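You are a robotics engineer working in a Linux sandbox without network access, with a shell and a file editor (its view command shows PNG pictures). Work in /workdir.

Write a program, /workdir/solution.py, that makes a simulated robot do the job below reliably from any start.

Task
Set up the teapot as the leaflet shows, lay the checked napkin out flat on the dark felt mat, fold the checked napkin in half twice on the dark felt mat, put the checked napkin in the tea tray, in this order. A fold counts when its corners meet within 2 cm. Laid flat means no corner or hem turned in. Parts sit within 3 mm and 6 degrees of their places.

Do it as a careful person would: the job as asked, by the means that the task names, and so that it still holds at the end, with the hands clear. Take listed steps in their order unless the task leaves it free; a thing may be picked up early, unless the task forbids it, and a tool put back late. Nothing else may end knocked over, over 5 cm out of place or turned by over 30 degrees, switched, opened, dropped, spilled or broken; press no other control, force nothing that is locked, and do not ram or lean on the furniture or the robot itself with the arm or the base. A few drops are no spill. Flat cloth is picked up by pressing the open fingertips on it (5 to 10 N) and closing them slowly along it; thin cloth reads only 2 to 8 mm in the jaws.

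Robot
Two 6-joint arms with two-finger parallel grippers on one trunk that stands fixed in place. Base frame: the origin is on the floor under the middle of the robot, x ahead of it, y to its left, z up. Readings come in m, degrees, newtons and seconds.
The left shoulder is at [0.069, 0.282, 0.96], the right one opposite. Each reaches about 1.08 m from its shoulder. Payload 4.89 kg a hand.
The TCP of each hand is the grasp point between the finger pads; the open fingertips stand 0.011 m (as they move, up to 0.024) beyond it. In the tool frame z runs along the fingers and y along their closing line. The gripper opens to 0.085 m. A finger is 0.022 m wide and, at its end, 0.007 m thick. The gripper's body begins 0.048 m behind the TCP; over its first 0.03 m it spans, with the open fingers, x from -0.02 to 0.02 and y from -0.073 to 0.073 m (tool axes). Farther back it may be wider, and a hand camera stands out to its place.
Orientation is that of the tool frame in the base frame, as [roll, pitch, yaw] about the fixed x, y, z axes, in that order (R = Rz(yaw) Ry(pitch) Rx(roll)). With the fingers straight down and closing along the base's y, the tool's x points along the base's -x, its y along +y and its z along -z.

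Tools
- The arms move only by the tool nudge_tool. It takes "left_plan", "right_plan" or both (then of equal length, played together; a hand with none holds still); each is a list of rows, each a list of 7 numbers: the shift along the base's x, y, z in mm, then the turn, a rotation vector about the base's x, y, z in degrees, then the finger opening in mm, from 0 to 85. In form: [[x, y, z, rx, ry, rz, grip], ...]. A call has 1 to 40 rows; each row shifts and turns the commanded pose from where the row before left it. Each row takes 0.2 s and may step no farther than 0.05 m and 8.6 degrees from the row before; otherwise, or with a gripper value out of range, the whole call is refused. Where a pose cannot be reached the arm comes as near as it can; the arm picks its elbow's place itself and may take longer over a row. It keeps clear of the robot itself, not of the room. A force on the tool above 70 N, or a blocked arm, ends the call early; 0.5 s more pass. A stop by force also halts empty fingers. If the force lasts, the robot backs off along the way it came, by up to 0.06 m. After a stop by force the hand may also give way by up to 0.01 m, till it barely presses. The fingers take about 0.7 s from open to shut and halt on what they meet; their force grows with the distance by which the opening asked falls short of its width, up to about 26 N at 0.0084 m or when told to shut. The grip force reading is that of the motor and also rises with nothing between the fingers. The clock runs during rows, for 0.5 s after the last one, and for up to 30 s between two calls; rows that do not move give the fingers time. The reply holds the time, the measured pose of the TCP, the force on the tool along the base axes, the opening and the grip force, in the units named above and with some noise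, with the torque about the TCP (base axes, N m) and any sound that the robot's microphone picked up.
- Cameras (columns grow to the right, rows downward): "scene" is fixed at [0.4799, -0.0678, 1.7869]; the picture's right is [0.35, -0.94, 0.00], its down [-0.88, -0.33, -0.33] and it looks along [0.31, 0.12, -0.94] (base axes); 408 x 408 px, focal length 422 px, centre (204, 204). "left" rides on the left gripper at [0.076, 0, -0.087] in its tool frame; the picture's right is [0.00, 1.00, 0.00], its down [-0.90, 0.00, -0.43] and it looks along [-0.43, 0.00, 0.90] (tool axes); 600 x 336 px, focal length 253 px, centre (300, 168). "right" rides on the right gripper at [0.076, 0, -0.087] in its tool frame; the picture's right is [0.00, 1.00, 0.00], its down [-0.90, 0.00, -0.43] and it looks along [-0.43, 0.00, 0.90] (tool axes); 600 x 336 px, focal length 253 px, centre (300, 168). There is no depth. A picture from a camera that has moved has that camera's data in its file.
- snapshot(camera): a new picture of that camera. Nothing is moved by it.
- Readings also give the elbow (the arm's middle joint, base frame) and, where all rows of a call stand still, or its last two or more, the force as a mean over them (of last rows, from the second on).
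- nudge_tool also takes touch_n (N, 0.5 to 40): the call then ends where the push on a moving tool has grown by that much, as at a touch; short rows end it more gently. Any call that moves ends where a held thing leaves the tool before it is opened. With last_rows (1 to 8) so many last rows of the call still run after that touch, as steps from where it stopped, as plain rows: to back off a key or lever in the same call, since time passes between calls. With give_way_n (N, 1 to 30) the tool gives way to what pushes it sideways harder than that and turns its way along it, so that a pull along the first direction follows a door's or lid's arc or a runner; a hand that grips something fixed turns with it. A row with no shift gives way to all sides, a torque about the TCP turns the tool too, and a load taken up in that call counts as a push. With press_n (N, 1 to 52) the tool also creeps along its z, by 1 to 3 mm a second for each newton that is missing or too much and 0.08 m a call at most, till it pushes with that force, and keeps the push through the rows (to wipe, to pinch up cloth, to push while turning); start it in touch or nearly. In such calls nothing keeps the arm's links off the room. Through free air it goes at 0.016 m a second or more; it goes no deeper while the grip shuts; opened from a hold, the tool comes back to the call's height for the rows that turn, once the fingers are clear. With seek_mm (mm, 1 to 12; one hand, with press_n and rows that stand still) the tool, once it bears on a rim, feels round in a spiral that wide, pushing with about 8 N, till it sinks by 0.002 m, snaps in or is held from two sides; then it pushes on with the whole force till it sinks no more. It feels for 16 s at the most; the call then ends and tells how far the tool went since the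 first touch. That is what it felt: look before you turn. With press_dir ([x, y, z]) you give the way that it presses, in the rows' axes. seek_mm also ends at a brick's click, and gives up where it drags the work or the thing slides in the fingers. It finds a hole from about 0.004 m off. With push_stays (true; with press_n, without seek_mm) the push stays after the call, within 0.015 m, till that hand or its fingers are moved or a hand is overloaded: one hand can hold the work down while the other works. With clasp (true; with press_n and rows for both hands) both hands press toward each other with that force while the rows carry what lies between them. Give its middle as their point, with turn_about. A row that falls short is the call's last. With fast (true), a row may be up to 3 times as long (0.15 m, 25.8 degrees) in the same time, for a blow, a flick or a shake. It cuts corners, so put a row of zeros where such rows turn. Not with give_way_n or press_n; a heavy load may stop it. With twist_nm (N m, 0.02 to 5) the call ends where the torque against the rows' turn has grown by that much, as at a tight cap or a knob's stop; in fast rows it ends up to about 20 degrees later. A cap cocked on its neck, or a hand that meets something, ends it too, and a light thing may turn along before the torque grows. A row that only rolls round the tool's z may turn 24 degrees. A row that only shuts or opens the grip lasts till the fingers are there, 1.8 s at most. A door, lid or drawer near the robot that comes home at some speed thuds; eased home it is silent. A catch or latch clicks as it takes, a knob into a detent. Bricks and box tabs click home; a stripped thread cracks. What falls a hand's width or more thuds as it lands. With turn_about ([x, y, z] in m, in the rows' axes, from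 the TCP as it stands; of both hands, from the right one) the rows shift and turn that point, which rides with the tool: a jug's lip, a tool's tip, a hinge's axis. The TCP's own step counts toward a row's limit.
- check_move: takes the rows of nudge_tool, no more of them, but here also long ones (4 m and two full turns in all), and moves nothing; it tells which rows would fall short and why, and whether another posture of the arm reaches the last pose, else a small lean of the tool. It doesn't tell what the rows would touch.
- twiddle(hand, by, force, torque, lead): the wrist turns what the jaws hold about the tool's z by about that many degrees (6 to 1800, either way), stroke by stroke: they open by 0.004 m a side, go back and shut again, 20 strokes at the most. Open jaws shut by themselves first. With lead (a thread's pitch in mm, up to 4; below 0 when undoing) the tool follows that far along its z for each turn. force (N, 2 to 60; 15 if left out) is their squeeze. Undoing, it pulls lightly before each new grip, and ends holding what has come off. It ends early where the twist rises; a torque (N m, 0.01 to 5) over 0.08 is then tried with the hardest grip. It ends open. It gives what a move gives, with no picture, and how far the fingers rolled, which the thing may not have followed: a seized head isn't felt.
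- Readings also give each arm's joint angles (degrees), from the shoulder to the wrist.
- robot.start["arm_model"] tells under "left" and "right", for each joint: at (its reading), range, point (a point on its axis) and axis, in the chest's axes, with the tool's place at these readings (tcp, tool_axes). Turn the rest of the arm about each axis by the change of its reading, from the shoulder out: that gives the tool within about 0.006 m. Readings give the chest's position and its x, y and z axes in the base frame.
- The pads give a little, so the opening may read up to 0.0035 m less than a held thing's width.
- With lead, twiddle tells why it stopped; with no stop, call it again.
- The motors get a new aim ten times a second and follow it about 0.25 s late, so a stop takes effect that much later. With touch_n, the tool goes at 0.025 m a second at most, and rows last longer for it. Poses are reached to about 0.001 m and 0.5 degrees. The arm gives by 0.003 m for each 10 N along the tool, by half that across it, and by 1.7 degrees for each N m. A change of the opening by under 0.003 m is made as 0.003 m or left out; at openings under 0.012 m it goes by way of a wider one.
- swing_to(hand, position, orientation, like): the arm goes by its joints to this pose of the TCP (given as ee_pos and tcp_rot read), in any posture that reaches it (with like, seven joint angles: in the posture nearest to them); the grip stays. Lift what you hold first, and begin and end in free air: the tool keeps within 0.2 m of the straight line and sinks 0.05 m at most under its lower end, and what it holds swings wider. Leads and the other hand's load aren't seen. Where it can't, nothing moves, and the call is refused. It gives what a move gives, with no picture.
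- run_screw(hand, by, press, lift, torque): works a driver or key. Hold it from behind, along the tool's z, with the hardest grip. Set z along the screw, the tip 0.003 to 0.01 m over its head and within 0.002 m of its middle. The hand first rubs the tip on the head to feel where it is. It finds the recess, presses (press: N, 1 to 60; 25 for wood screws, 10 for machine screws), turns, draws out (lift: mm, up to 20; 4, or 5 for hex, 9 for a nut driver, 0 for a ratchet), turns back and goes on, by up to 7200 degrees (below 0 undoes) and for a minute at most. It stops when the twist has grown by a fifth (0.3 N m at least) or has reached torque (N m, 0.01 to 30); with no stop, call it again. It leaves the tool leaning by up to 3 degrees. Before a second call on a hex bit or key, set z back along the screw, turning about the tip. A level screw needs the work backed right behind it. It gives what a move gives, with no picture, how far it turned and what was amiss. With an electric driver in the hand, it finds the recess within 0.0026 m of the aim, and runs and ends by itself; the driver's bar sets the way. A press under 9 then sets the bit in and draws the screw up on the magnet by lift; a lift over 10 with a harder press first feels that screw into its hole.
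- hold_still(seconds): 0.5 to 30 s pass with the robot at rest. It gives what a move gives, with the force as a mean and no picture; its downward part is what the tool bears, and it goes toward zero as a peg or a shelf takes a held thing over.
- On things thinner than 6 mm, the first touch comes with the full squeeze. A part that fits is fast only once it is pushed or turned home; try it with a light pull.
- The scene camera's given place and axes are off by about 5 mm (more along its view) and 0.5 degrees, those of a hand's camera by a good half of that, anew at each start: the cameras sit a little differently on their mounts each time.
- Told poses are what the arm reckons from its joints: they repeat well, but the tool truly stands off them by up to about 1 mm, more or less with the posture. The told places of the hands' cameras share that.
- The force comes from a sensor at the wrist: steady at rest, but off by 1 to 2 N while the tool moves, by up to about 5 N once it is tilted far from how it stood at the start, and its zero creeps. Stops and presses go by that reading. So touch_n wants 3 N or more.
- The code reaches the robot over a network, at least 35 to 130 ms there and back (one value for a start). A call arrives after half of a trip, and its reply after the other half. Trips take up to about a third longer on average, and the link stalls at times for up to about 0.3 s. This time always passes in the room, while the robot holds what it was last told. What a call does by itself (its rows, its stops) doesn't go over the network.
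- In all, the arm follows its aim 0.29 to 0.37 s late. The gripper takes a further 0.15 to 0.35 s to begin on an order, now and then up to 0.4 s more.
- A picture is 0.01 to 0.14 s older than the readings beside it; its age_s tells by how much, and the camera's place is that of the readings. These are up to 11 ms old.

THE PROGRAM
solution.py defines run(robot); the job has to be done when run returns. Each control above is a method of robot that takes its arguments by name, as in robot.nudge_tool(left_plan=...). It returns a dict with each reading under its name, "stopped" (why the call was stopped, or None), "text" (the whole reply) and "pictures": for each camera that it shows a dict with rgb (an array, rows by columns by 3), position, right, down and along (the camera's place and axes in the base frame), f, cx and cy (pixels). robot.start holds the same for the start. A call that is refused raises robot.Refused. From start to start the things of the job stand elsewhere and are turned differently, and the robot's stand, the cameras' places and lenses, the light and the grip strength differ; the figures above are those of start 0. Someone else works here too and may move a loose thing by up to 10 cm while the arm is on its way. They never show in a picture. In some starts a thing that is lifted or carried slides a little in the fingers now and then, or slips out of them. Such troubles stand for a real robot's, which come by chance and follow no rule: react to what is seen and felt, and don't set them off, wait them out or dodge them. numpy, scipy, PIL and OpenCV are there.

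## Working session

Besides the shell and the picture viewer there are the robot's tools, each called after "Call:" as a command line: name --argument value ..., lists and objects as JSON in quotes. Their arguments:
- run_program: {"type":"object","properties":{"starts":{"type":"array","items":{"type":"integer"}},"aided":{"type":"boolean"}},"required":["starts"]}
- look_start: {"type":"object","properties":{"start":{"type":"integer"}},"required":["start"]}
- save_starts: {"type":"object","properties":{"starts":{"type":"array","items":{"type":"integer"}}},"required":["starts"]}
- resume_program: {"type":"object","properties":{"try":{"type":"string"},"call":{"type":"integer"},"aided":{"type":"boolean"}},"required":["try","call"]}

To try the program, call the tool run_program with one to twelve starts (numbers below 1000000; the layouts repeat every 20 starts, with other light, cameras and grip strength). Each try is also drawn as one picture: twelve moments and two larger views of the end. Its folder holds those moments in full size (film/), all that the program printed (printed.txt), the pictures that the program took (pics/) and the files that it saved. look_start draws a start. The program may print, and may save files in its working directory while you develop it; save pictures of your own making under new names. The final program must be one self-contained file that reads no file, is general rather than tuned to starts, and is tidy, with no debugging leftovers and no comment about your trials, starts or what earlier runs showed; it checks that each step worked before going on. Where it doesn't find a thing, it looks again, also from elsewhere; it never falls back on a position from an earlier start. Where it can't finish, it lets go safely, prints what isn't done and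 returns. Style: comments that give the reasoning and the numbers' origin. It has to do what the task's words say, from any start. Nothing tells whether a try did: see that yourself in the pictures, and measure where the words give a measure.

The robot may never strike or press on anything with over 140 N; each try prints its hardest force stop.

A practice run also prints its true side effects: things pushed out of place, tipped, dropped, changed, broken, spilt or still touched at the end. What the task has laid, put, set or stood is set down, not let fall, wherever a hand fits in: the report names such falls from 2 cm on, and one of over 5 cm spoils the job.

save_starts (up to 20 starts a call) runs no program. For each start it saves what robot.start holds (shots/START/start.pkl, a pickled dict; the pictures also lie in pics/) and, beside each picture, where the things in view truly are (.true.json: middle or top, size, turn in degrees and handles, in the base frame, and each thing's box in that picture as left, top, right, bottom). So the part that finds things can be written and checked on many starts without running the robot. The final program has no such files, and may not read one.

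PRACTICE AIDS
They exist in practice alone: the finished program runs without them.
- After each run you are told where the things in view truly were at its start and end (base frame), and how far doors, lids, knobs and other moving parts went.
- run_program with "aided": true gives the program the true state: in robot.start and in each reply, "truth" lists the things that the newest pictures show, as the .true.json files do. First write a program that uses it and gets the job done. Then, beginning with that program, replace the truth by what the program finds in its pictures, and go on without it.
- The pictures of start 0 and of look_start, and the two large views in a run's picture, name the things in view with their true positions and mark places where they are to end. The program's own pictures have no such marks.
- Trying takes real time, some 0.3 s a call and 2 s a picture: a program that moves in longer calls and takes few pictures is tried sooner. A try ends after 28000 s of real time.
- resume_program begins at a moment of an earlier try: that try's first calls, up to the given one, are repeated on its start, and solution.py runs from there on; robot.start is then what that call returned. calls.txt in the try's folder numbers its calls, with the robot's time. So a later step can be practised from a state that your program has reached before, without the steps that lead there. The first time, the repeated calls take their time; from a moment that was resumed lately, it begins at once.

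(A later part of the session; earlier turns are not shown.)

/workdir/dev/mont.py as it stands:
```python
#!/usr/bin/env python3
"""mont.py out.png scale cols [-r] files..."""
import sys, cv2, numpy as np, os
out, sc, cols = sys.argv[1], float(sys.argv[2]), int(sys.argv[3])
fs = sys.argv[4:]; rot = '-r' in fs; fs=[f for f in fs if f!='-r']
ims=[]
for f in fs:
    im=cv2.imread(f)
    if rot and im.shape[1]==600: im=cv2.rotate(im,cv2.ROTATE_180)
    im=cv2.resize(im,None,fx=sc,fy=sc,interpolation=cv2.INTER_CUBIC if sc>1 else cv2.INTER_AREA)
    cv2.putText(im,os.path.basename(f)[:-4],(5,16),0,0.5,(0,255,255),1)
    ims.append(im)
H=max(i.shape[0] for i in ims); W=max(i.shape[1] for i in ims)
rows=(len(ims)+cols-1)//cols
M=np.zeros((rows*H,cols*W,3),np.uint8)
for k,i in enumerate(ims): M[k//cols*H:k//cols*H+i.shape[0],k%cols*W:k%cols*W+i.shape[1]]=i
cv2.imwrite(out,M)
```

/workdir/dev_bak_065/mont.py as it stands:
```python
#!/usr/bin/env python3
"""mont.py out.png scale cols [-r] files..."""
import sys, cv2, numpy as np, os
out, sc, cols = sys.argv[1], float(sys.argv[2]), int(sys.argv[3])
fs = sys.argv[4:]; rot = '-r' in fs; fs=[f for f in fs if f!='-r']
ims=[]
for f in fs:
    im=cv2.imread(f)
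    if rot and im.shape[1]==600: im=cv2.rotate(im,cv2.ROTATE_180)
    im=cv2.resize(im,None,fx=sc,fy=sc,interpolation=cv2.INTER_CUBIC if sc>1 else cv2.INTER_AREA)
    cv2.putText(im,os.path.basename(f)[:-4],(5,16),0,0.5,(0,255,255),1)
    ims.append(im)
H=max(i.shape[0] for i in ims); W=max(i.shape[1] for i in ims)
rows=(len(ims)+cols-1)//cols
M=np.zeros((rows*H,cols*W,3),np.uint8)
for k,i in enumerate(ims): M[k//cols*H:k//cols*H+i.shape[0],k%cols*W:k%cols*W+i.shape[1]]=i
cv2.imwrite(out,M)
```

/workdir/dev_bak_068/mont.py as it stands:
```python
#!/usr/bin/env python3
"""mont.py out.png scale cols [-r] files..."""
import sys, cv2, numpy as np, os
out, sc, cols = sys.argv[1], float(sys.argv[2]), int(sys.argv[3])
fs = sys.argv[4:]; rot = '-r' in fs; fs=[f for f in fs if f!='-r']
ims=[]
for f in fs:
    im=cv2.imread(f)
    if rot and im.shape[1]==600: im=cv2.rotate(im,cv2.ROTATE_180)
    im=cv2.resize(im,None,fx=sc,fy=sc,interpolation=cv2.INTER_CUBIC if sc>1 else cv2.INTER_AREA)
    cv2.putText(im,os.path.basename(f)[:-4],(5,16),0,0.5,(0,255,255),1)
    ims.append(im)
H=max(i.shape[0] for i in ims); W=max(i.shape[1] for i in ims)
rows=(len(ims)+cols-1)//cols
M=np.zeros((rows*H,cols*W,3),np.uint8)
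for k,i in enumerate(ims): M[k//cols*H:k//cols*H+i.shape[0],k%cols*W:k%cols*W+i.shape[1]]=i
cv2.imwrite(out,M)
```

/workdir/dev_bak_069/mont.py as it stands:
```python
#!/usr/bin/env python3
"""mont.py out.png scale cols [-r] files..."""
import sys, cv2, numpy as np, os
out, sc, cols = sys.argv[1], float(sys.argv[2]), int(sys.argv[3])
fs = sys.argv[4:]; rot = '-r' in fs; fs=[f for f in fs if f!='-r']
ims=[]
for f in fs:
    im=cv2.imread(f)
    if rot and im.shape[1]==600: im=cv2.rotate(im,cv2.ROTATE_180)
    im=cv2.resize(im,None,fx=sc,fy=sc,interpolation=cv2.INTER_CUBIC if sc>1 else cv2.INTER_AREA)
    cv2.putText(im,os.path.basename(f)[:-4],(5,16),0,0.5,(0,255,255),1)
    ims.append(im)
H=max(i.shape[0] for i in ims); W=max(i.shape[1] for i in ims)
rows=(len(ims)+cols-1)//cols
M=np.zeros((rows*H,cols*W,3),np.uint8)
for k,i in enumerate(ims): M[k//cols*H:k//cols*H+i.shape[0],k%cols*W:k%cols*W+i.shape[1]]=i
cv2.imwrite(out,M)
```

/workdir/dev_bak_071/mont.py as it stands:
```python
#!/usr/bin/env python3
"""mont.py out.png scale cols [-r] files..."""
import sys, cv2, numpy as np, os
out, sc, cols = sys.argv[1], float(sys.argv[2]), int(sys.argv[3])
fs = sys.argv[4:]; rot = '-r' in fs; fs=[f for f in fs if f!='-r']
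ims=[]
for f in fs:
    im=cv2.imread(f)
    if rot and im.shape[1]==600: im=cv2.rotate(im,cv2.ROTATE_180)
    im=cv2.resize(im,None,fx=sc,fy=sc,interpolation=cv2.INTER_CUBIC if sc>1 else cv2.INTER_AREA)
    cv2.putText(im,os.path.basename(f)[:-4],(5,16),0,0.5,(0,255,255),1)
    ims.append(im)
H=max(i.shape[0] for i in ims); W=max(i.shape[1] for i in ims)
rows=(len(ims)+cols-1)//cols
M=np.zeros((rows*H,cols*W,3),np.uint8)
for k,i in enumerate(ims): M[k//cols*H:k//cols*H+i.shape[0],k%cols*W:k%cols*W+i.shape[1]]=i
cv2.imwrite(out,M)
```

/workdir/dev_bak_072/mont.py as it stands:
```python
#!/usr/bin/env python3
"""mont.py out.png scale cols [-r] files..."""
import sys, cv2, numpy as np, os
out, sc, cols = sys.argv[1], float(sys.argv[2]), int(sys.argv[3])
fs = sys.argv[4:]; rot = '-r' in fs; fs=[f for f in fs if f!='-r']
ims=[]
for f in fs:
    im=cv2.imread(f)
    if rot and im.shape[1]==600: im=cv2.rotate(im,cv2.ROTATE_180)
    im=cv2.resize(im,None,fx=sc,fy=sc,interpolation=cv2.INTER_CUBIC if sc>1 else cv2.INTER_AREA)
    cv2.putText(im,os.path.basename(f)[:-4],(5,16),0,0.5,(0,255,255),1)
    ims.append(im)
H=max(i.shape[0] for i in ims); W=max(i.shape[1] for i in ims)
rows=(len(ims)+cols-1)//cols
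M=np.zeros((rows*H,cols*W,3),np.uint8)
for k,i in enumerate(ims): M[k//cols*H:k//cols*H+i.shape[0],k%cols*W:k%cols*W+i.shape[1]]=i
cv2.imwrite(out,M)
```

```bash
cd /workdir/dev; python brief.py 075 40 43 46 47 48 50 51 53 54 55 64 2>&1 | sed 's/.*<TEA DONE/T/' | cut -c1-1500
```

```text
T 395.9> sl2.4 kite0.332 sr2.0 tip0.24 sl2.0 [11]0.837/19OUTb[0,11,0,0] [11]0.837/19OUTb[0,11,0,0] [12]0.961/7b[0,12,0,0] [13]0.975/7b[0,3,0,0] sl2.0+r2.0 F[15]141x282=>7(z7) sr1.5+l1.2 F[21]143x148=>19(z6) sh2,15c0.311 NIP_34_10_26 sr3.6 F[25]142x144=>15(z16) sh5,3c0.338 <ALL DONE 759.0> sr1.5 <AGAIN: no corner was to be had as it > sl2.4 kite0.303 sr2.0 tip0.215 sl2.4 [37]0.621/24b[0,11,13,0] [37]0.621/24b[0,11,13,0] [38]0.807/10b[0,13,9,0] [38]0.807/10b[0,13,9,0] <AGAIN: it does not come out flat> sl2.0 kite0.324 sr3.6 tip0.216 sl2.0 <AGAIN: it does not come out flat> sl2.4 kite0.293 sr2.0 tip0.202 sl2.0 [61]0.587/27b[8,1,0,16] [61]0.587/27b[8,1,0,16] <AGAIN: it does not come out flat> sl0.0 sl2.0 kite0.296 <AGAIN: a corner could not be pinched > sl3.2 kite0.316 sr1.5 sr2.0 tip0.216 sl2.0 [78]0.849/30b[2,1,0,0] [78]0.849/30b[2,1,0,0] [79]0.933/17b[3,1,0,0] [79]0.933/17b[3,1,0,0] [80]0.957/12b[3,0,2,1] [81]0.958/11b[1,0,0,1] sl2.4+r2.0 F[83]141x278=>16(z14) sr2.0+l2.0 F[89]143x148=>27(z20) sh6,16c0.327 <AGAIN: the top layer falls short> sl2.0 kite0.324 sr0.0 sr2.0 tip0.228 <STUCK TimeUp()>
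T 325.1> sl2.3 kite0.345 sr2.0 tip0.237 sl5.3 sl2.0 [12]0.787/36b[2,1,0,0] [12]0.787/36b[2,1,0,0] [13]0.965/7b[1,1,0,0] [14]0.969/6b[1,1,0,0] sl2.0+r2.0 F[17]142x282=>5(z4) sr2.0+l3.3 F[23]138x159=>13(z6) <AGAIN: the corners do not meet> sl2.0 kite0.329 sr2.0 tip0.241 sl2.0 [34]0.79/33b[2,0,0,0] [34]0.79/33b[2,0,0,0] [35]0.959/7b[0,0,0,0] [36]0.96/7b[0,0,0,0] sl2.0+r2.0 F[38]143x282=>8(z5) sr0.0+l3.3 f2no F[43]142x260=>7(z5) <AGAIN: the corners do not meet> sl1.7 kite0.307 sr4.3 tip0.212 sl1.7 [54]0.764/51b[0,0,8,0] [54]0.764/51b[0,0,8,0] [55]0.924/18b[2,1,0,1] [55]0.924/18b[2,1,0,1] [56]0.952/13b[1,0,9,4] [56]0.952/13b[1,0,9,4] [57]0.951/15b[1,0,11,7] [57]0.951/15b[1,0,11,7] [58]0.948/13b[0,1,2,6] [58]0.948/13b[0,1,2,6] [59]0.966/9b[1,1,12,6] [60]0.966/8b[2,1,10,7] [61]0.953/12b[0,0,7,8] [61]0.953/12b[0,0,7,8] [62]0.971/7b[2,0,9,6] [63]0.97/7b[1,1,8,7] <AGAIN: it does not come out flat> sl2.0 kite0.348 sr2.0 tip0.237 sl1.7 [75]0.865/15b[2,4,0,0] [75]0.865/15b[2,4,0,0] [76]0.963/7b[2,2,0,1] [77]0.964/6b[1,2,0,0] sl2.0+r2.0 F[79]141x282=>6(z5) sr2.0+l3.3 F[85]144x145=>13(z9) sh7,6c0.348 NIP_32_11_15 sr4.3 F[89]142x144=>10(z11) sh6,5c0.349 <ALL DONE 1755.1> sr4.0 <AGAIN: no corner was to be had as it > sl5.0 kite0.201 sl2.3 <STUCK TimeUp()>
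T 424.4> sl2.1 kite0.336 sr2.1 tip0.24 sl2.1 [11]0.829/16OUTb[0,0,0,0] [11]0.829/16OUTb[0,0,0,0] [12]0.968/8b[0,0,0,0] [13]0.968/8b[0,0,1,0] sl2.1+r2.1 F[15]140x284=>8(z5) sr0.0+l3.6 f2no F[20]143x272=>8(z5) <AGAIN: the corners do not meet> sl1.1 sl1.5 sl2.1 kite0.324 sr0.0 sr2.1 tip0.228 sl2.1 [34]0.794/38b[0,0,0,0] [34]0.794/38b[0,0,0,0] [35]0.968/9b[1,0,0,0] [36]0.965/7b[2,0,0,0] sl2.1+r2.1 F[38]143x278=>3(z9) sr1.5+l4.7 F[44]147x147=>10(z5) sh8,7c0.349 NIP_28_12_20 sr1.5 F[46]146x147=>13(z4) sh8,7c0.352 NIP_34_10_26 sr2.1 F[50]147x155=>22(z8) sh16,10c0.328 <AGAIN: the top layer falls short> sr2.1 <AGAIN: no corner was to be had as it > sl6.8 kite0.304 sr2.5 tip0.2 sl1.5 sl5.5 sl2.1 [64]0.725/27b[3,1,0,0] [64]0.725/27b[3,1,0,0] [65]0.962/9b[3,1,1,0] [66]0.962/9b[3,1,0,0] sl2.1+r2.1 F[68]140x287=>9(z7) sr1.5+l3.6 F[74]143x151=>19(z11) sh2,12c0.332 NIP_34_10_26 sr2.1 F[78]149x150=>17(z13) sh10,7c0.345 <ALL DONE 1655.4> sr2.9 <AGAIN: no corner was to be had as it > sl0.0 sl2.1 kite0.264 sl2.1 kite0.33 sr0.0 sr2.1 tip0.221 <STUCK TimeUp()>
T 338.0> sl2.4 kite0.319 sr2.0 tip0.243 sl2.0 [11]0.839/29b[0,7,0,0] [11]0.839/29b[0,7,0,0] [12]0.956/5b[0,8,0,0] [13]0.957/5b[0,3,0,0] sl2.0+r2.0 F[15]140x281=>12(z10) sr2.4+l0.0 f2no F[21]148x277=>9(z8) <AGAIN: the corners do not meet> sl2.0 kite0.338 sr2.4 tip0.229 sl2.0 [32]0.769/42b[3,0,0,0] [32]0.769/42b[3,0,0,0] [33]0.885/22b[4,0,0,0] [33]0.885/22b[4,0,0,0] [34]0.948/18b[3,0,0,5] [34]0.948/18b[3,0,0,5] [35]0.939/14b[3,0,0,3] [35]0.939/14b[3,0,0,3] [36]0.963/11b[3,0,0,3] [37]0.963/10b[2,1,0,3] sl2.0+r2.0 F[40]140x280=>15(z13) sr0.0+l0.0 f2no F[46]141x278=>16(z13) sr2.4+l0.0 f2no F[51]148x264=>16(z14) <AGAIN: the corners do not meet> sl3.2 kite0.349 sr2.4 tip0.231 sl2.0 [62]0.72/45b[0,4,0,0] [62]0.72/45b[0,4,0,0] [63]0.892/14b[3,3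,0,0] [63]0.892/14b[3,3,0,0] [64]0.939/12b[2,4,4,0] [64]0.939/12b[2,4,4,0] [65]0.942/10b[2,3,3,0] [65]0.942/10b[2,3,3,0] [66]0.947/12b[1,4,3,0] [66]0.947/12b[1,4,3,0] [67]0.962/6b[1,3,2,0] [68]0.965/6b[1,4,2,0] sl2.4+r2.0 F[71]141x283=>10(z9) sr0.0+l0.0 f2no F[77]144x281=>13(z11) sr2.4+l0.0 f2no F[82]146x274=>13(z11) <AGAIN: the corners do not meet> sl1.5 sl2.4 kite0.326 sr2.0 tip0.22 sl2.0 [94]0.807/27b[0,2,0,0] [94]0.807/27b[0,2,0,0] [95]0.953/8b[0,3,0,0] [95]0.953/8b[0,3,0,0] [96]0.956/12b[0,3,0,0] [97]0.956/10b[0,2,0,0] sl2.0+r2.4 <STUCK TimeUp()>
T 334.0> sl2.4 kite0.332 sr2.0 tip0.243 sl2.0 [11]0.838/22b[0,8,0,0] [11]0.838/22b[0,8,0,0] [12]0.958/6b[0,12,0,0] [13]0.964/6b[0,5,0,0] sl2.0+r2.0 F[15]140x284=>11(z8) sr1.6+l2.4 F[21]141x156=>16(z10) sh8,2c0.325 NIP_28_12_20 sr2.8 F[25]143x146=>12(z14) sh5,4c0.349 <ALL DONE 688.4> sr4.4 <AGAIN: no corner was to be had as it > sl0.0 sl2.8 kite0.208 sl2.0 kite0.328 sr1.6 tip0.197 sl2.0 <AGAIN: it does not come out flat> sl2.0 kite0.283 sl2.4 kite0.329 sr2.8 tip0.223 sl1.2 sl2.4 [54]0.78/33b[3,1,0,0] [54]0.78/33b[3,1,0,0] [55]0.935/10b[3,2,0,4] [55]0.935/10b[3,2,0,4] [56]0.967/13b[1,1,0,0] [57]0.968/13b[2,1,0,0] [58]0.97/10b[2,1,0,0] [58]0.97/10b[2,1,0,0] sl2.0+r2.0 F[60]141x288=>15(z14) sr1.6+l2.0 F[66]142x147=>24(z21) sh5,9c0.307 NIP_34_10_26 sr2.4 F[70]141x146=>23(z24) sh2,8c0.354 <ALL DONE 1409.3> sr1.6 <AGAIN: no corner was to be had as it > sl2.4 kite0.245 sl0.0 sl1.6 kite0.334 sr0.0 sr2.0 tip0.222 sl2.4 [86]0.779/23b[0,2,0,0] [86]0.779/23b[0,2,0,0] [87]0.96/7b[3,1,0,0] [88]0.96/7b[2,1,0,0] sl2.0+r2.0 F[90]142x282=>8(z11) sr1.6+l3.6 F[96]147x148=>21(z15) sh8,15c0.325 <AGAIN: the top layer falls short> <STUCK TimeUp()>
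T 325.7> sl2.3 kite0.351 sr2.0 tip0.244 sl2.0 [11]0.817/22b[0,12,0,0] [11]0.817/22b[0,12,0,0] [12]0.945/10b[0,12,0,0] [12]0.945/10b[0,12,0,0] [13]0.958/8b[0,12,4,0] [14]0.962/8b[0,5,5,1] sl2.0+r2.0 F[17]141x282=>11(z8) sr1.6+l2.3 F[23]139x155=>20(z9) sh7,18c0.339 <AGAIN: the top layer falls short> sl1.6 kite0.23 sl1.2 sl2.3 kite0.23 sl0.0 sl1.2 sl2.3 kite0.264 sl2.0 kite0.25 sl3.5 kite0.32 sr0.0 sr2.0 tip0.215 sl2.0 [46]0.721/19b[1,3,0,0] [46]0.721/19b[1,3,0,0] [47]0.796/15b[0,5,0,0] [47]0.796/15b[0,5,0,0] <AGAIN: it does not come out flat> sl1.6 kite0.327 sr0.0 sr2.0 tip0.209 sl2.0 [60]0.776/34b[0,5,0,0] [60]0.776/34b[0,5,0,0] [61]0.956/8b[2,4,4,4] [62]0.969/5b[1,5,5,6] sl2.0+r2.0 F[64]140x282=>13(z1) sr2.3+l2.3 F[70]142x147=>12(z4) sh8,3c0.343 NIP_34_10_26 sr0.0 F[72]142x148=>12(z3) sh8,3c0.351 NIP_34_10_26 sr2.7 F[76]144x145=>33(z7) sh25,11c0.263 <AGAIN: the top layer falls short> sr2.3 <AGAIN: no corner was to be had as it > sl6.2 kite0.28 sl0.0 sl2.0 kite0.286 sr1.6 tip0.221 sl2.3 [91]0.722/25b[1,1,0,0] [91]0.722/25b[1,1,0,0] [92]0.863/7b[0,4,2,19] [92]0.863/7b[0,4,2,19] <STUCK TimeUp()>
T 375.0> sl2.4 kite0.339 sr1.9 tip0.242 sl1.9 [11]0.848/23OUTb[0,12,0,0] [11]0.848/23OUTb[0,12,0,0] [12]0.959/9b[0,12,0,0] [13]0.962/9b[0,4,0,0] sl1.9+r1.9 F[15]141x282=>11(z9) sr1.6+l4.1 F[21]146x150=>18(z9) sh5,9c0.346 NIP_34_10_26 sr2.4 F[25]145x147=>29(z13) sh17,7c0.306 <AGAIN: the top layer falls short> sr3.5 <AGAIN: no corner was to be had as it > sl1.9 kite0.267 sl2.4 kite0.333 sr1.9 tip0.209 sl1.9 [39]0.723/40b[0,14,0,0] [39]0.723/40b[0,14,0,0] [40]0.931/12b[1,14,0,0] [40]0.931/12b[1,14,0,0] [41]0.957/11b[0,14,2,0] [42]0.959/8b[0,7,3,0] sl1.9+r2.4 F[44]140x285=>13(z7) sr1.9+l2.4 F[50]139x152=>17(z15) sh9,1c0.331 NIP_32_11_15 sr3.5 F[54]141x146=>18(z15) sh10,2c0.318 <ALL DONE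 1177.6> sr11.9 <AGAIN: no corner was to be had as it > sl3.2 kite0.214 sl2.4 kite0.286 sl1.9 kite0.329 sr2.4 tip0.232 sl2.4 [70]0.736/35b[5,0,0,0] [70]0.736/35b[5,0,0,0] [71]0.926/15b[5,0,0,0] [71]0.926/15b[5,0,0,0] [72]0.955/9b[3,0,2,0] [73]0.961/11b[3,0,3,2] sl1.9+r1.9 F[75]142x281=>18(z13) sr1.9+l2.7 F[81]184x190=>123(z4) <AGAIN: the corners do not meet> sl1.9 kite0.341 sr1.9 tip0.239 sl1.9 [92]0.833/25b[0,8,0,0] [92]0.833/25b[0,8,0,0] [93]0.96/11b[0,9,0,0] [94]0.967/10b[0,6,0,0] sl1.9+r1.9 F[96]142x283=>12(z9) <STUCK TimeUp()>
T 340.7> sl2.4 kite0.308 sr2.4 tip0.217 sl1.9 [11]0.721/41b[2,10,0,3] [11]0.721/41b[2,10,0,3] [12]0.972/7b[3,11,0,2] [13]0.973/5b[3,5,0,1] sl2.4+r1.9 F[15]140x280=>2(z1) sr1.7+l2.9 F[21]144x144=>11(z5) sh4,6c0.354 NIP_32_11_15 sr3.1 F[25]142x143=>8(z9) sh4,5c0.351 <ALL DONE 717.9> sr1.7 <AGAIN: no corner was to be had as it > sl1.9 kite0.209 sl4.8 kite0.314 sr2.4 tip0.188 <AGAIN: it did not open into a triangl> sl1.9 kite0.348 sr3.1 tip0.229 sl1.9 [46]0.791/35b[4,2,0,0] [46]0.791/35b[4,2,0,0] [47]0.93/19b[3,1,0,0] [47]0.93/19b[3,1,0,0] [48]0.966/8b[3,1,0,3] [49]0.967/7b[3,1,0,3] sl1.9+r1.9 F[51]141x288=>18(z11) sr1.7+l0.0 f2no F[56]142x272=>17(z11) <AGAIN: the corners do not meet> sl1.7 kite0.311 sr1.9 <lost None [1.7, 0.7]> <AGAIN: the napkin slipped> sl1.9 kite0.345 sr1.9 tip0.242 sl2.4 [71]0.842/17b[1,13,0,0] [71]0.842/17b[1,13,0,0] [72]0.951/5b[0,14,6,0] [72]0.951/5b[0,14,6,0] [73]0.957/6b[0,14,6,0] [74]0.972/5b[0,12,5,0] [75]0.959/6b[0,11,4,0] [76]0.971/5OUTb[0,10,5,0] [77]0.969/5b[0,10,4,0] [78]0.974/5b[0,10,5,0] [79]0.964/9b[0,10,4,0] [80]0.973/4OUTb[0,8,4,0] [81]0.968/8b[0,9,5,0] [82]0.973/4OUTb[0,8,5,0] [83]0.971/5b[0,9,3,0] [84]0.979/4OUTb[1,8,4,0] <AGAIN: it does not come out flat> <STUCK TimeUp()>
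T 319.0> sl2.0 kite0.346 sr2.0 tip0.242 sl2.0 [11]0.853/37b[0,0,0,0] [11]0.853/37b[0,0,0,0] [12]0.949/16b[0,0,0,0] [12]0.949/16b[0,0,0,0] [13]0.959/11b[0,0,0,0] [14]0.959/11b[0,0,0,2] sl2.3+r2.3 F[17]142x281=>6(z5) sr1.6+l5.1 F[23]144x147=>12(z8) sh3,7c0.35 NIP_28_12_20 sr2.7 F[27]146x147=>23(z12) sh13,7c0.296 <AGAIN: the top layer falls short> sr1.6 <AGAIN: no corner was to be had as it > sl4.3 kite0.121 sl2.0 kite0.224 sl6.2 kite0.287 sr2.0 tip0.224 sl2.0 [43]0.813/24b[7,2,0,0] [43]0.813/24b[7,2,0,0] [44]0.965/11b[3,3,0,0] [45]0.966/10b[3,2,0,0] sl2.0+r2.0 F[48]141x278=>9(z7) sr2.3+l2.7 F[54]142x144=>11(z10) sh5,3c0.348 NIP_34_10_26 sr2.7 F[58]145x162=>49(z6) <AGAIN: the corners do not meet> sr3.9 <AGAIN: no corner was to be had as it > sl2.7 kite0.225 sl2.0 kite0.236 sl2.0 kite0.255 sl2.7 kite0.243 sl2.3 kite0.249 <AGAIN: what was taken for a corner wa> sl1.2 sl1.6 kite0.302 sr2.0 tip0.228 sl2.3 [82]0.785/18b[4,3,0,0] [82]0.785/18b[4,3,0,0] [83]0.891/6b[4,0,0,0] [83]0.891/6b[4,0,0,0] [84]0.902/6b[0,0,3,1] [84]0.902/6b[0,0,3,1] <AGAIN: it does not come out flat> sl2.0 kite0.335 sr2.3 tip0.223 sl5.1 sl2.3 <STUCK TimeUp()>
T 392.4> sl1.9 kite0.323 sr2.5 tip0.209 sl1.9 [11]0.672/43OUTb[2,4,0,4] [11]0.672/43OUTb[2,4,0,4] [12]0.878/21b[0,2,0,9] [12]0.878/21b[0,2,0,9] [13]0.93/20b[0,1,1,0] [13]0.93/20b[0,1,1,0] [14]0.971/11b[0,1,0,2] [15]0.971/10b[0,1,0,2] sl2.5+r1.9 F[17]140x278=>16(z14) sr1.5+l2.8 F[23]141x150=>20(z3) sh4,10c0.33 NIP_32_11_15 sr1.5 F[25]141x145=>36(z2) sh23,-2c0.253 <AGAIN: the top layer falls short> sl1.9 kite0.34 sr1.5 sr2.5 tip0.21 sl1.9 [37]0.664/33b[0,5,0,7] [37]0.664/33b[0,5,0,7] [38]0.967/7b[1,3,0,0] [39]0.969/8b[1,3,0,0] sl2.5+r1.9 F[41]142x287=>12(z10) sr1.9+l2.5 F[47]144x147=>19(z14) sh7,7c0.348 NIP_28_12_20 sr3.1 F[51]142x147=>18(z16) sh4,10c0.353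 <ALL DONE 1194.8> sr1.5 <AGAIN: no corner was to be had as it > sl0.9 sl3.1 kite0.204 sl3.7 kite0.28 sl0.0 sl1.9 kite0.323 sr0.0 sr0.9 sr1.9 tip0.224 sl1.9 <AGAIN: it does not come out flat> sl10.9 kite0.323 sr1.5 sr1.9 tip0.209 sl2.8 sl2.8 sl3.7 sl5.6 <AGAIN: a corner could not be pinched > sl1.9 kite0.306 sr1.9 tip0.192 <STUCK TimeUp()>
T 320.2> sl2.5 kite0.295 sr2.8 tip0.229 sl0.8 sl0.0 sl2.0 [13]0.725/40b[0,0,0,0] [13]0.725/40b[0,0,0,0] [14]0.948/7b[0,1,17,0] [14]0.948/7b[0,1,17,0] [15]0.956/5b[0,0,12,0] [16]0.956/4b[0,0,12,0] [17]0.973/7b[0,1,6,0] [17]0.973/7b[0,1,6,0] sl2.0+r2.0 F[20]142x279=>17(z13) sr1.7+l3.6 F[26]143x158=>24(z3) <AGAIN: the corners do not meet> sl1.7 kite0.298 sr3.1 tip0.21 sl1.7 [37]0.599/34b[4,0,14,0] [37]0.599/34b[4,0,14,0] [38]0.781/26b[0,3,3,4] [38]0.781/26b[0,3,3,4] <AGAIN: it does not come out flat> sl5.9 kite0.321 sr2.0 tip0.196 sl2.0 <AGAIN: it does not come out flat> sl7.3 kite0.189 <AGAIN: a corner could not be pinched > sr2.5 <AGAIN: no corner was to be had as it > sl12.9 kite0.312 sr1.1 sr2.0 tip0.214 sl2.5 [67]0.776/24b[1,2,0,0] [67]0.776/24b[1,2,0,0] [68]0.95/11b[2,0,0,0] [68]0.95/11b[2,0,0,0] [69]0.969/9b[1,1,3,0] [70]0.97/9b[1,0,3,0] sl2.0+r2.0 F[73]140x282=>6(z8) sr2.8+l0.0 f2no F[79]143x276=>9(z7) sr2.5+l2.8 F[85]141x147=>13(z11) sh7,3c0.337 NIP_34_10_26 sr0.0 F[87]141x146=>17(z13) sh5,4c0.331 NIP_34_10_26 sr0.0 F[89]141x146=>19(z13) sh3,8c0.33 NIP_37_8_20 sr1.7 F[91]141x146=>23(z15) sh15,7c0.334 <AGAIN: the top layer falls short> sl2.0 kite0.251 sl0.0 sl2.5 kite0.302 sr1.1 sr2.0 tip0.219 <STUCK TimeUp()>
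```

```bash
cd /workdir/dev; cat p1_core.py | sed -n 255,496p
```

```text
        return self.cache[name]

    def shows(self, points):
        """Which points lie in the picture and not behind the hand's own fingers."""
        pixels = self.pixel(points)
        shown = np.all((pixels > 2) & (pixels < self.size - 3), axis=-1)
        if self.gripper is not None:
            eye = self.gripper.into(self.camera.p)
            way = self.gripper.into(points) - eye + 1e-9
            for low, high in gripper_boxes(self.opening)[:-2]:
                a, b = (low - 0.7 * MM - eye) / way, (high + 0.7 * MM - eye) / way
                enters, leaves = np.minimum(a, b).max(-1), np.maximum(a, b).min(-1)
                shown &= (enters > leaves) | (enters > 1)
        return shown

    def normals(self, points, tangents):
        pixels = self.pixel(points)
        along = unit(self.pixel(points + 0.1 * MM * tangents) - pixels)
        return pixels, np.stack([-along[..., 1], along[..., 0]], -1)

    def edges_near(self, points, tangents, reach):
        """For each model edge point the colour edge nearest across it, within `reach` pixels."""
        pixels, normals = self.normals(points, tangents)
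        along = normals[:, ::-1] * [1, -1]
        steps = np.arange(-reach - 1, reach + 1.01, 0.5)
        line = pixels[:, None] + steps[:, None] * normals[:, None]
        colours = sum(self.sample(self.smooth, line + s * along[:, None]) for s in (-1.5, 0, 1.5)) / 3
        slope = np.linalg.norm(colours[:, 2:] - colours[:, :-2], axis=2)
        inner, steps = slope[:, 1:-1], steps[2:-2]
        peaks = inner * (inner >= slope[:, 2:]) * (inner >= slope[:, :-2])
        # The root keeps a strong edge nearby from drowning a weaker one in the right place.
        best = (np.sqrt(peaks) * np.exp(-0.5 * (steps / reach) ** 2)).argmax(1)
        rows = np.arange(len(best))
        a, b, c = (slope[rows, best + k] for k in range(3))
        offset = steps[best] + np.clip(0.25 * (a - c) / np.minimum(a - 2 * b + c, -1e-6), -0.5, 0.5)
        return pixels + offset[:, None] * normals, normals, peaks[rows, best] > 5.0  # grain stays under 5

    def edge_strength(self, pixels, normals, blur):
        """0 to 1: how clearly an edge runs across `normals` at `pixels`, give or take `blur` pixels."""
        if blur not in self.cache:
            gx, gy = (cv2.Sobel(self.smooth, cv2.CV_32F, *d, scale=1 / 8) for d in ((1, 0), (0, 1)))
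            tensor = np.dstack([(gx * gx).sum(2), 2 * (gx * gy).sum(2), (gy * gy).sum(2)])
            tensor /= tensor[..., :1] + tensor[..., 2:] + 10.0 ** 2  # 10 levels a pixel count half
            self.cache[blur] = cv2.GaussianBlur(tensor, (0, 0), blur)
        tensor = self.sample(self.cache[blur], pixels)
        nx, ny = normals[..., 0], normals[..., 1]
        lead = (tensor[..., 0] - tensor[..., 2]) * (nx * nx - ny * ny) + 2 * tensor[..., 1] * nx * ny
        return np.maximum(lead, 0)


def segments(ends, count):
    """Points and tangents spread over straight edges given by their ends."""
    a, b = ends[:, None, 0], ends[:, None, 1]
    points = a + (np.arange(count)[:, None] + 0.5) / count * (b - a)
    return points.reshape(-1, 3), np.repeat(unit(b - a)[:, 0], count, axis=0)


def fit_pose(view, outline, pose, spread, reaches):
    """Moves a model until its edges lie on the picture's.

    outline(pose) gives the visible edge points and tangents in the model's frame. `spread`
    says how far the pose may be off (3 shifts in mm, 3 turns in degrees; 0 pins it).
    Returns the pose and the share of the edge that was found within a pixel.
    """
    spread = np.asarray(spread, float) * [MM, MM, MM, 1, 1, 1]
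    free = np.flatnonzero(spread)

    def posed(x):
        change = np.zeros(6)
        change[free] = x * spread[free]
        return Pose(pose.p + change[:3], turned(change[3:]) @ pose.R)

    x, share = np.zeros(len(free)), 0.0
    for reach in reaches:
        now = posed(x)
        points, tangents = outline(now)
        if len(points) < 12:
            return now, 0.0
        edges, normals, found = view.edges_near(now.out(points), tangents @ now.R.T, reach)

        def gaps(x):
            return ((view.pixel(posed(x).out(points)) - edges) * normals).sum(1)

        gap = gaps(x)
        slope = np.stack([(gaps(x + 0.01 * e) - gap) / 0.01 for e in np.eye(len(x))], 1)
        step = np.zeros(len(x))
        for _ in range(6):
            # Neighbouring points err alike, so each counts as if it were 1.5 pixels off.
            weight = found / (1 + ((gap + slope @ step) / (reach / 3)) ** 2) / 1.5 ** 2
            step = -np.linalg.solve(slope.T @ (slope * weight[:, None]) + np.eye(len(x)), slope.T @ (weight * gap) + x)
        x = x + step
        share = np.mean(found & (np.abs(gap + slope @ step) < 1.0))
    return posed(x), share


# Edges of the open right-hand finger in the tool frame (mm), measured with a camera that
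# had been calibrated from many viewpoints. The other finger is their mirror image.
FINGER_EDGES = np.array([
    [(11.5, 48.9, -25), (11.5, 48.9, 3)], [(11.3, 44.0, -25), (11.3, 44.0, 3)],
    [(-10.8, 42.65, -25), (-10.8, 42.65, 5)], [(5, 42.2, 9.5), (-6, 42.2, 9.5)],
    [(11, 48.2, -26.7), (11, 44.6, -26.7)], [(11.2, 48.0, 7.2), (11.2, 44.0, 7.2)],
    [(17.5, 66.7, -54), (17.5, 67.9, -44.6)], [(6.4, 66.1, -32.4), (6.4, 61, -30.6)],
    [(7.9, 55.4, -22), (7.9, 55.4, -12)]]) * MM


def camera_on_tool(pictures):
    """Where a hand's camera truly sits, from the open fingers in its pictures.

    The told mount is some 3 mm off, and the parts fit with 1 mm to spare. The mean of
    several pictures keeps the fingers sharp and washes the background out.
    """
    mean = dict(pictures[0], rgb=np.mean([p["rgb"] for p in pictures], axis=0))
    view = View(mean, Pose(np.zeros(3)))
    points, tangents = segments(np.concatenate([FINGER_EDGES, FINGER_EDGES * [1, -1, 1]]), 10)
    told = CAMERA.inverse()
    shifts = shifts_within(8, 8, 13.6, step=0.8)
    pixels, normals = view.normals(told.out(points) + shifts[:, None], tangents @ told.R.T)
    rough = told.moved(shifts[view.edge_strength(pixels, normals, 1.0).mean(1).argmax()])
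    pose, share = fit_pose(view, lambda _: (points, tangents), rough, (3, 3, 3, 0.4, 0.4, 0.4), (2.5, 2, 1.5, 1.5))
    return pose.inverse(), share


# ---------------------------------------------------------------- the arms

class Hand:
    """One arm: its readings, what it can reach, its moves and its camera."""

    def __init__(self, rig, name):
        self.rig, self.name = rig, name
        self.side = 1 if name == "left" else -1
        self.grip = OPEN
        self.mount, self.cast = CAMERA, (0.0, 0.0)
        start = rig.reading
        # The camera's told place and the tool's differ by a steady fraction of a millimetre.
        # Everything is measured through the camera, so its version is the one to go by.
        self.bias = (told_pose(start["pictures"][name]) @ CAMERA.inverse()).p - start[name + "_ee_pos"]
        model = start["arm_model"][name]
        point, axis = np.array(model["point"]), np.array(model["axis"])

        def span(a, b):
            return np.linalg.norm(np.cross(point[b] - point[a], axis[1]))

        self.base = point[0] + start["chest position"]
        self.upper, self.fore, self.wrist = span(1, 3), span(3, 4), abs((point[6] - point[5]) @ axis[5])
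        self.inset = abs((point[5] - point[0]) @ axis[1])
        self.length = abs((model["tcp"] - point[5]) @ axis[6])

    @property
    def pose(self):
        reading = self.rig.reading
        return Pose(reading[self.name + "_ee_pos"] + self.bias,
                    Rotation.from_euler("xyz", reading[self.name + "_tcp_rot"], degrees=True).as_matrix())

    @property
    def opening(self):
        return self.rig.reading[self.name + "_grip_width"] / MM

    @property
    def force(self):
        return np.array(self.rig.reading[self.name + "_contact_force"])

    def slack(self, pose):
        """By how much the arm could stretch further at this pose; below 0 it is out of reach."""
        fingers = pose.R[:, 2]
        wrist = pose.p - self.length * fingers - self.base
        azimuth = heading(wrist) + self.side * np.degrees(np.arcsin(self.inset / max(apart(wrist, (0, 0)), 0.2)))
        across = toward(azimuth + 90)
        stretch = np.linalg.norm(wrist - (wrist @ across) * across - self.wrist * unit(np.cross(fingers, across)))
        if abs(yaw_and_swing(pose)[0] - azimuth) > 160:  # the last joint stops at 175 degrees
            return -1.0
        return self.upper + self.fore - stretch

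    def reaches(self, *poses, spare=4 * MM):
        return all(self.slack(pose) > spare for pose in poses)

    def go(self, *poses, **how):
        return self.rig.go({self: poses}, **how)

    def settle(self, pose, within=0.3 * MM):
        """A move ends up to 1 mm off; short moves after it take that out."""
        for _ in range(3):
            if np.linalg.norm(self.pose.p - pose.p) < within and swept_angle(self.pose, pose) < 0.3:
                break
            self.go(pose, speed=0.02, rest=1)

        self.rig.set_grips({self: opening})

    def picture(self):
        return self.rig.robot.snapshot(camera=self.name)["pictures"][self.name]

    def view(self, picture=None):
        picture = picture or self.picture()
        gripper = told_pose(picture) @ CAMERA.inverse()
        return View(picture, gripper @ self.mount, gripper, self.opening, self.cast)


def reachable(hand, poses):
    """The first of the poses that the hand reaches with 15 mm to spare, else the nearest."""
    return max(poses, key=lambda pose: min(hand.slack(pose), 15 * MM))


class Rig:
    """The robot: turns lists of tool poses into rows and keeps the newest readings."""

    def __init__(self, robot):
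        self.robot, self.reading, self.cast = robot, robot.start, (0.0, 0.0)
        self.left, self.right = self.hands = Hand(self, "left"), Hand(self, "right")

    def nudge(self, plans, **options):
        """Plays rows, 40 to a call. Returns why the robot stopped early, or None."""
        for first in range(0, len(next(iter(plans.values()))), 40):
            rows = {hand.name + "_plan": np.asarray(plan, float)[first:first + 40].tolist()
                    for hand, plan in plans.items()}
            self.reading = self.robot.nudge_tool(**rows, **options)
            if self.reading["stopped"]:
                return self.reading["stopped"]
        return None

    def go(self, paths, speed=0.2, spin=35.0, rest=0, **options):
        """Takes each hand through its poses, all in step. speed: m/s, spin: degrees/s."""
        paths = {hand: [hand.pose, *poses] for hand, poses in paths.items()}
        seconds = np.max([[max(np.linalg.norm(b.p - a.p) / speed, swept_angle(a, b) / spin)
                           for a, b in zip(poses, poses[1:])] for poses in paths.values()], axis=0)
        clock = np.r_[0, np.cumsum(seconds + 1e-6)]
        ticks = np.interp(np.linspace(0, clock[-1], int(np.ceil(clock[-1] / ROW_S)) + 1), clock, range(len(clock)))
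        plans = {}
        for hand, poses in paths.items():
            legs = np.minimum(ticks.astype(int), len(poses) - 2)
            stops = [between(poses[leg], poses[leg + 1], [tick - leg])[0] for leg, tick in zip(legs, ticks)]
            plans[hand] = [[*(b.p - a.p) / MM, *turn_of(b.R @ a.R.T), hand.grip] for a, b in zip(stops, stops[1:])]
            plans[hand] += [[0] * 6 + [hand.grip]] * rest
        return self.nudge(plans, **options)

    def set_grips(self, openings):
        for hand, opening in openings.items():
            hand.grip = float(np.clip(opening, 0, OPEN))
        return self.nudge({hand: [[0] * 6 + [hand.grip]] * 2 for hand in openings})

    def scene(self):
        picture = self.robot.snapshot(camera="scene")["pictures"]["scene"]
        return View(picture, told_pose(picture), cast=self.cast)
```

```bash
cd /workdir/runs; ls -d 07[6-9]* 080*; cat 079_start55/log.txt | cut -c1-200 | head -80; sed -n '/^RUN/,$p' 079_start55/solution.py | tail -40; for p in "50 76" "51 25" "54 27" "55 25" "46 50" "64 91" "54 58" "40 25" "48 25"; do set -- $p; echo "== $p"; grep -E "^$(($2-4))|^$(($2-2))|^$2[a-z]" 075_start$1/log.txt | grep look | cut -c1-170; done
```

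```text
076_start55
077_start55
078_start55
079_start55
080_start55
feel right 742.318 743.246 [-0.7 -0.7  3.3] 0.0
01look t 796.8 open 0.27 top 0.775 K [[903, 32, 746], [903, 13, 744], [896, 19, 747], [894, 31, 744]] near 10.0 all 20.0
short [ 4.3085 -0.795 ] 0.335
by 12.000000000000007
02look t 811.2 open 0.26 top 0.774 K [[903, 32, 746], [903, 14, 744], [901, 22, 746], [894, 31, 744]] near 9.0 all 19.0
touch [ 0.2512  0.1568 -1.1175]
3 start w 31.6 top 0.776 [[903, 32, 746], [903, 14, 744], [901, 22, 746], [894, 31, 744]] D 19.0 [-0.6 -0.1  2.4]
4 c w 13.6 top 0.778 [[903, 32, 746], [905, 14, 745], [900, 23, 746], [895, 31, 744]] D 20.0 [-2.8 -0.1  3.7]
shut [('right', 3.1, 8.9)]
5 shut w 3.1 top 0.789 [[903, 32, 746], [905, 15, 745], [901, 23, 746], [895, 31, 744]] D 19.0 [1.5 0.3 4.7]
6 drawn w 3.1 top 0.789 [[879, 35, 746], [880, 18, 745], [875, 25, 746], [873, 33, 744]] D 17.0 [-0.1  0.2 -0.1]
07look t 854.9 open 0.26 top 0.782 K [[879, 35, 746], [880, 18, 745], [875, 25, 746], [873, 33, 744]] near 9.0 all 17.0
short [ 2.5218 -3.1533] 0.348
by 10.000000000000004
08look t 868.9 open 0.26 top 0.779 K [[879, 35, 746], [883, 19, 745], [883, 26, 745], [873, 33, 744]] near 7.0 all 17.0
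touch [ 0.3875 -0.1687  0.1825]
9 start w 32.5 top 0.779 [[879, 35, 746], [883, 19, 745], [883, 26, 745], [873, 33, 744]] D 17.0 [-0.4 -0.4  0.5]
10 c w 12.7 top 0.781 [[879, 35, 746], [883, 19, 745], [883, 26, 745], [873, 33, 744]] D 17.0 [ 0.  -0.3 -0.1]
shut [('right', 3.7, 17.8)]
11 shut w 3.7 top 0.78 [[879, 35, 746], [883, 18, 745], [882, 25, 745], [872, 33, 744]] D 19.0 [-0.7  0.3 -0.6]
12 drawn w 3.1 top 0.78 [[852, 37, 746], [856, 21, 745], [854, 28, 745], [847, 35, 744]] D 17.0 [-0.3  0.1 -0.3]
13look t 916.3 open 0.25 top 0.779 K [[853, 37, 746], [856, 21, 745], [854, 28, 745], [847, 35, 744]] near 7.0 all 17.0
short [ 1.5461 -4.4271] 0.349
by 7.000000000000002
14look t 929.8 open 0.25 top 0.778 K [[853, 37, 745], [857, 21, 745], [858, 28, 744], [847, 35, 744]] near 7.0 all 17.0
touch [ 0.5295 -0.3179 -0.5175]
15 start w 31.9 top 0.778 [[853, 37, 746], [857, 21, 745], [858, 28, 744], [847, 35, 744]] D 17.0 [-0.2  0.1  1. ]
16 c w 11.5 top 0.777 [[853, 37, 745], [857, 22, 745], [857, 28, 745], [847, 35, 744]] D 16.0 [-1.4 -0.2  0.5]
shut [('right', 2.8, 44.8)]
17 shut w 2.8 top 0.778 [[852, 37, 745], [857, 22, 745], [855, 28, 745], [847, 35, 744]] D 16.0 [-0.7  0.3 -0.2]
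18 drawn w 2.8 top 0.779 [[826, 40, 745], [829, 25, 745], [826, 31, 746], [821, 38, 744]] D 15.0 [ 0.4  0.  -0.4]
19look t 973.0 open 0.26 top 0.776 K [[826, 40, 745], [828, 25, 745], [825, 32, 746], [821, 38, 744]] near 8.0 all 15.0
short [ 2.38   -4.6974] 0.349
by 8.000000000000004
20look t 986.5 open 0.27 top 0.776 K [[826, 40, 745], [829, 25, 745], [829, 31, 745], [821, 38, 744]] near 6.0 all 15.0
touch [ 0.349  -0.0137  0.5825]
21 start w 31.9 top 0.776 [[826, 40, 745], [829, 25, 745], [829, 31, 745], [821, 38, 744]] D 15.0 [-0.7  0.2  1.4]
22 c w 11.5 top 0.777 [[826, 40, 745], [829, 25, 745], [829, 31, 745], [821, 38, 744]] D 15.0 [-1.2  0.   0.6]
shut [('right', 2.8, 44.5)]
23 shut w 2.8 top 0.778 [[825, 40, 745], [828, 26, 745], [826, 31, 745], [820, 38, 744]] D 14.0 [-0.9  0.  -0.1]
24 drawn w 2.5 top 0.781 [[798, 43, 745], [801, 28, 745], [797, 34, 746], [793, 40, 744]] D 15.0 [ 0.4 -0.2 -0.2]
25look t 1029.8 open 0.26 top 0.777 K [[798, 43, 745], [801, 28, 745], [797, 34, 746], [793, 40, 744]] near 7.0 all 15.0
RUN = "075_start55"
def run(robot):
    import traceback
    try:
        table, rig, L, R, n = begin(robot, RUN)
        n.feel(R); n.margins = np.array([14.3, 25.5]) * MM
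        sheet = n.look(n.mat.p - (0, 0.04, 0), 0.29)
        for k in range(4):
            sheet.shortfall(45, n.margins)
            table.park(L)
            Kk = K(rig); by = (Kk[:, 0].max() - Kk[2, 0]) / MM + 5
            print("by", by)
            if by > 2: prestroke(n, sheet, by)
            sheet = n.look(sheet.middle, 0.29, R)
            e = Edge(n, sheet)
            side_view(n, e.frame.p[1] + 0.11)
            e.start(-6, 32, 11); both(rig, "start")
            e.trace((8.5, 0.6, 13, 11)); both(rig, "c")
            e.trace((15, 2, 0, 11), step=30); R.go(R.pose.raised(3 * MM)); n.shut(R); both(rig, "shut")
            e.now[1] += 3
            e.trace((-12, 6, 0, 40)); both(rig, "drawn")
            n.slip_out(R)
            table.park(L)
            sheet = n.look(sheet.middle, 0.29, R)
    except Exception:
        print(traceback.format_exc())
== 50 76
72look t 1542.6 open 0.27 top 0.755 K [[893, 1, 745], [892, -8, 747], [900, -2, 745], [901, -1, 744]] near 9.0 all 12.0
76look t 1580.9 open 0.26 top 0.776 K [[698, -291, 748], [713, -312, 751], [709, -283, 748], [701, -282, 747]] near 26.0 all 33.0
== 51 25
21look t 691.4 open 0.27 top 0.77 K [[905, -2, 744], [905, -20, 745], [900, -11, 753], [897, -4, 744]] near 13.0 all 18.0
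25look t 724.8 open 0.26 top 0.774 K [[683, -288, 747], [705, -284, 748], [689, -307, 757], [685, -293, 747]] near 22.0 all 29.0
== 54 27
23look t 674.2 open 0.26 top 0.764 K [[901, -38, 745], [903, -49, 745], [897, -44, 752], [896, -39, 744]] near 10.0 all 12.0
27look t 708.7 open 0.25 top 0.77 K [[707, -330, 750], [727, -327, 748], [712, -342, 756], [705, -333, 747]] near 20.0 all 23.0
== 55 25
23look t 779.6 open 0.27 top 0.775 K [[903, 32, 746], [903, 13, 744], [896, 19, 747], [894, 31, 744]] near 10.0 all 20.0
25look t 808.8 open 0.26 top 0.777 K [[903, 32, 746], [904, 14, 745], [873, 33, 745], [895, 31, 744]] near 22.0 all 36.0
== 46 50
46look t 1158.2 open 0.26 top 0.767 K [[911, -11, 747], [902, -12, 748], [898, -9, 744], [908, -5, 744]] near 7.0 all 13.0
50look t 1195.6 open 0.27 top 0.768 K [[710, -281, 750], [710, -300, 752], [702, -301, 747], [703, -283, 747]] near 9.0 all 22.0
== 64 91
87look t 1657.6 open 0.27 top 0.763 K [[919, -75, 747], [912, -79, 757], [907, -70, 744], [917, -77, 746]] near 12.0 all 17.0
89look t 1681.3 open 0.27 top 0.763 K [[940, -90, 747], [933, -95, 757], [928, -82, 744], [938, -90, 746]] near 13.0 all 19.0
91look t 1707.1 open 0.26 top 0.764 K [[947, -95, 747], [927, -94, 759], [935, -85, 744], [945, -94, 746]] near 19.0 all 23.0
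== 54 58
54look t 1177.0 open 0.27 top 0.754 K [[894, -44, 754], [896, -45, 744], [899, -42, 746], [902, -46, 746]] near 10.0 all 11.0
58look t 1211.9 open 0.28 top 0.769 K [[676, -379, 750], [698, -341, 747], [695, -338, 749], [697, -335, 749]] near 44.0 all 49.0
== 40 25
21look t 720.5 open 0.26 top 0.768 K [[898, 65, 744], [899, 62, 744], [898, 47, 750], [893, 51, 744]] near 9.0 all 19.0
25look t 759.0 open 0.27 top 0.76 K [[697, -193, 747], [700, -195, 748], [702, -198, 760], [706, -195, 747]] near 13.0 all 15.0
== 48 25
21look t 653.0 open 0.27 top 0.783 K [[905, -2, 745], [906, -11, 745], [896, -3, 754], [894, -5, 744]] near 10.0 all 16.0
25look t 688.4 open 0.27 top 0.771 K [[695, -283, 748], [704, -283, 748], [700, -288, 758], [701, -287, 747]] near 11.0 all 12.0
```

```bash
cd /workdir/runs; python ../dev/mont.py /workdir/v/a.png 1 4 075_start40/2[2-5]*.png 075_start51/2[2-5]*.png 075_start54/2[4-7]*.png
```

```text
(no output)
```

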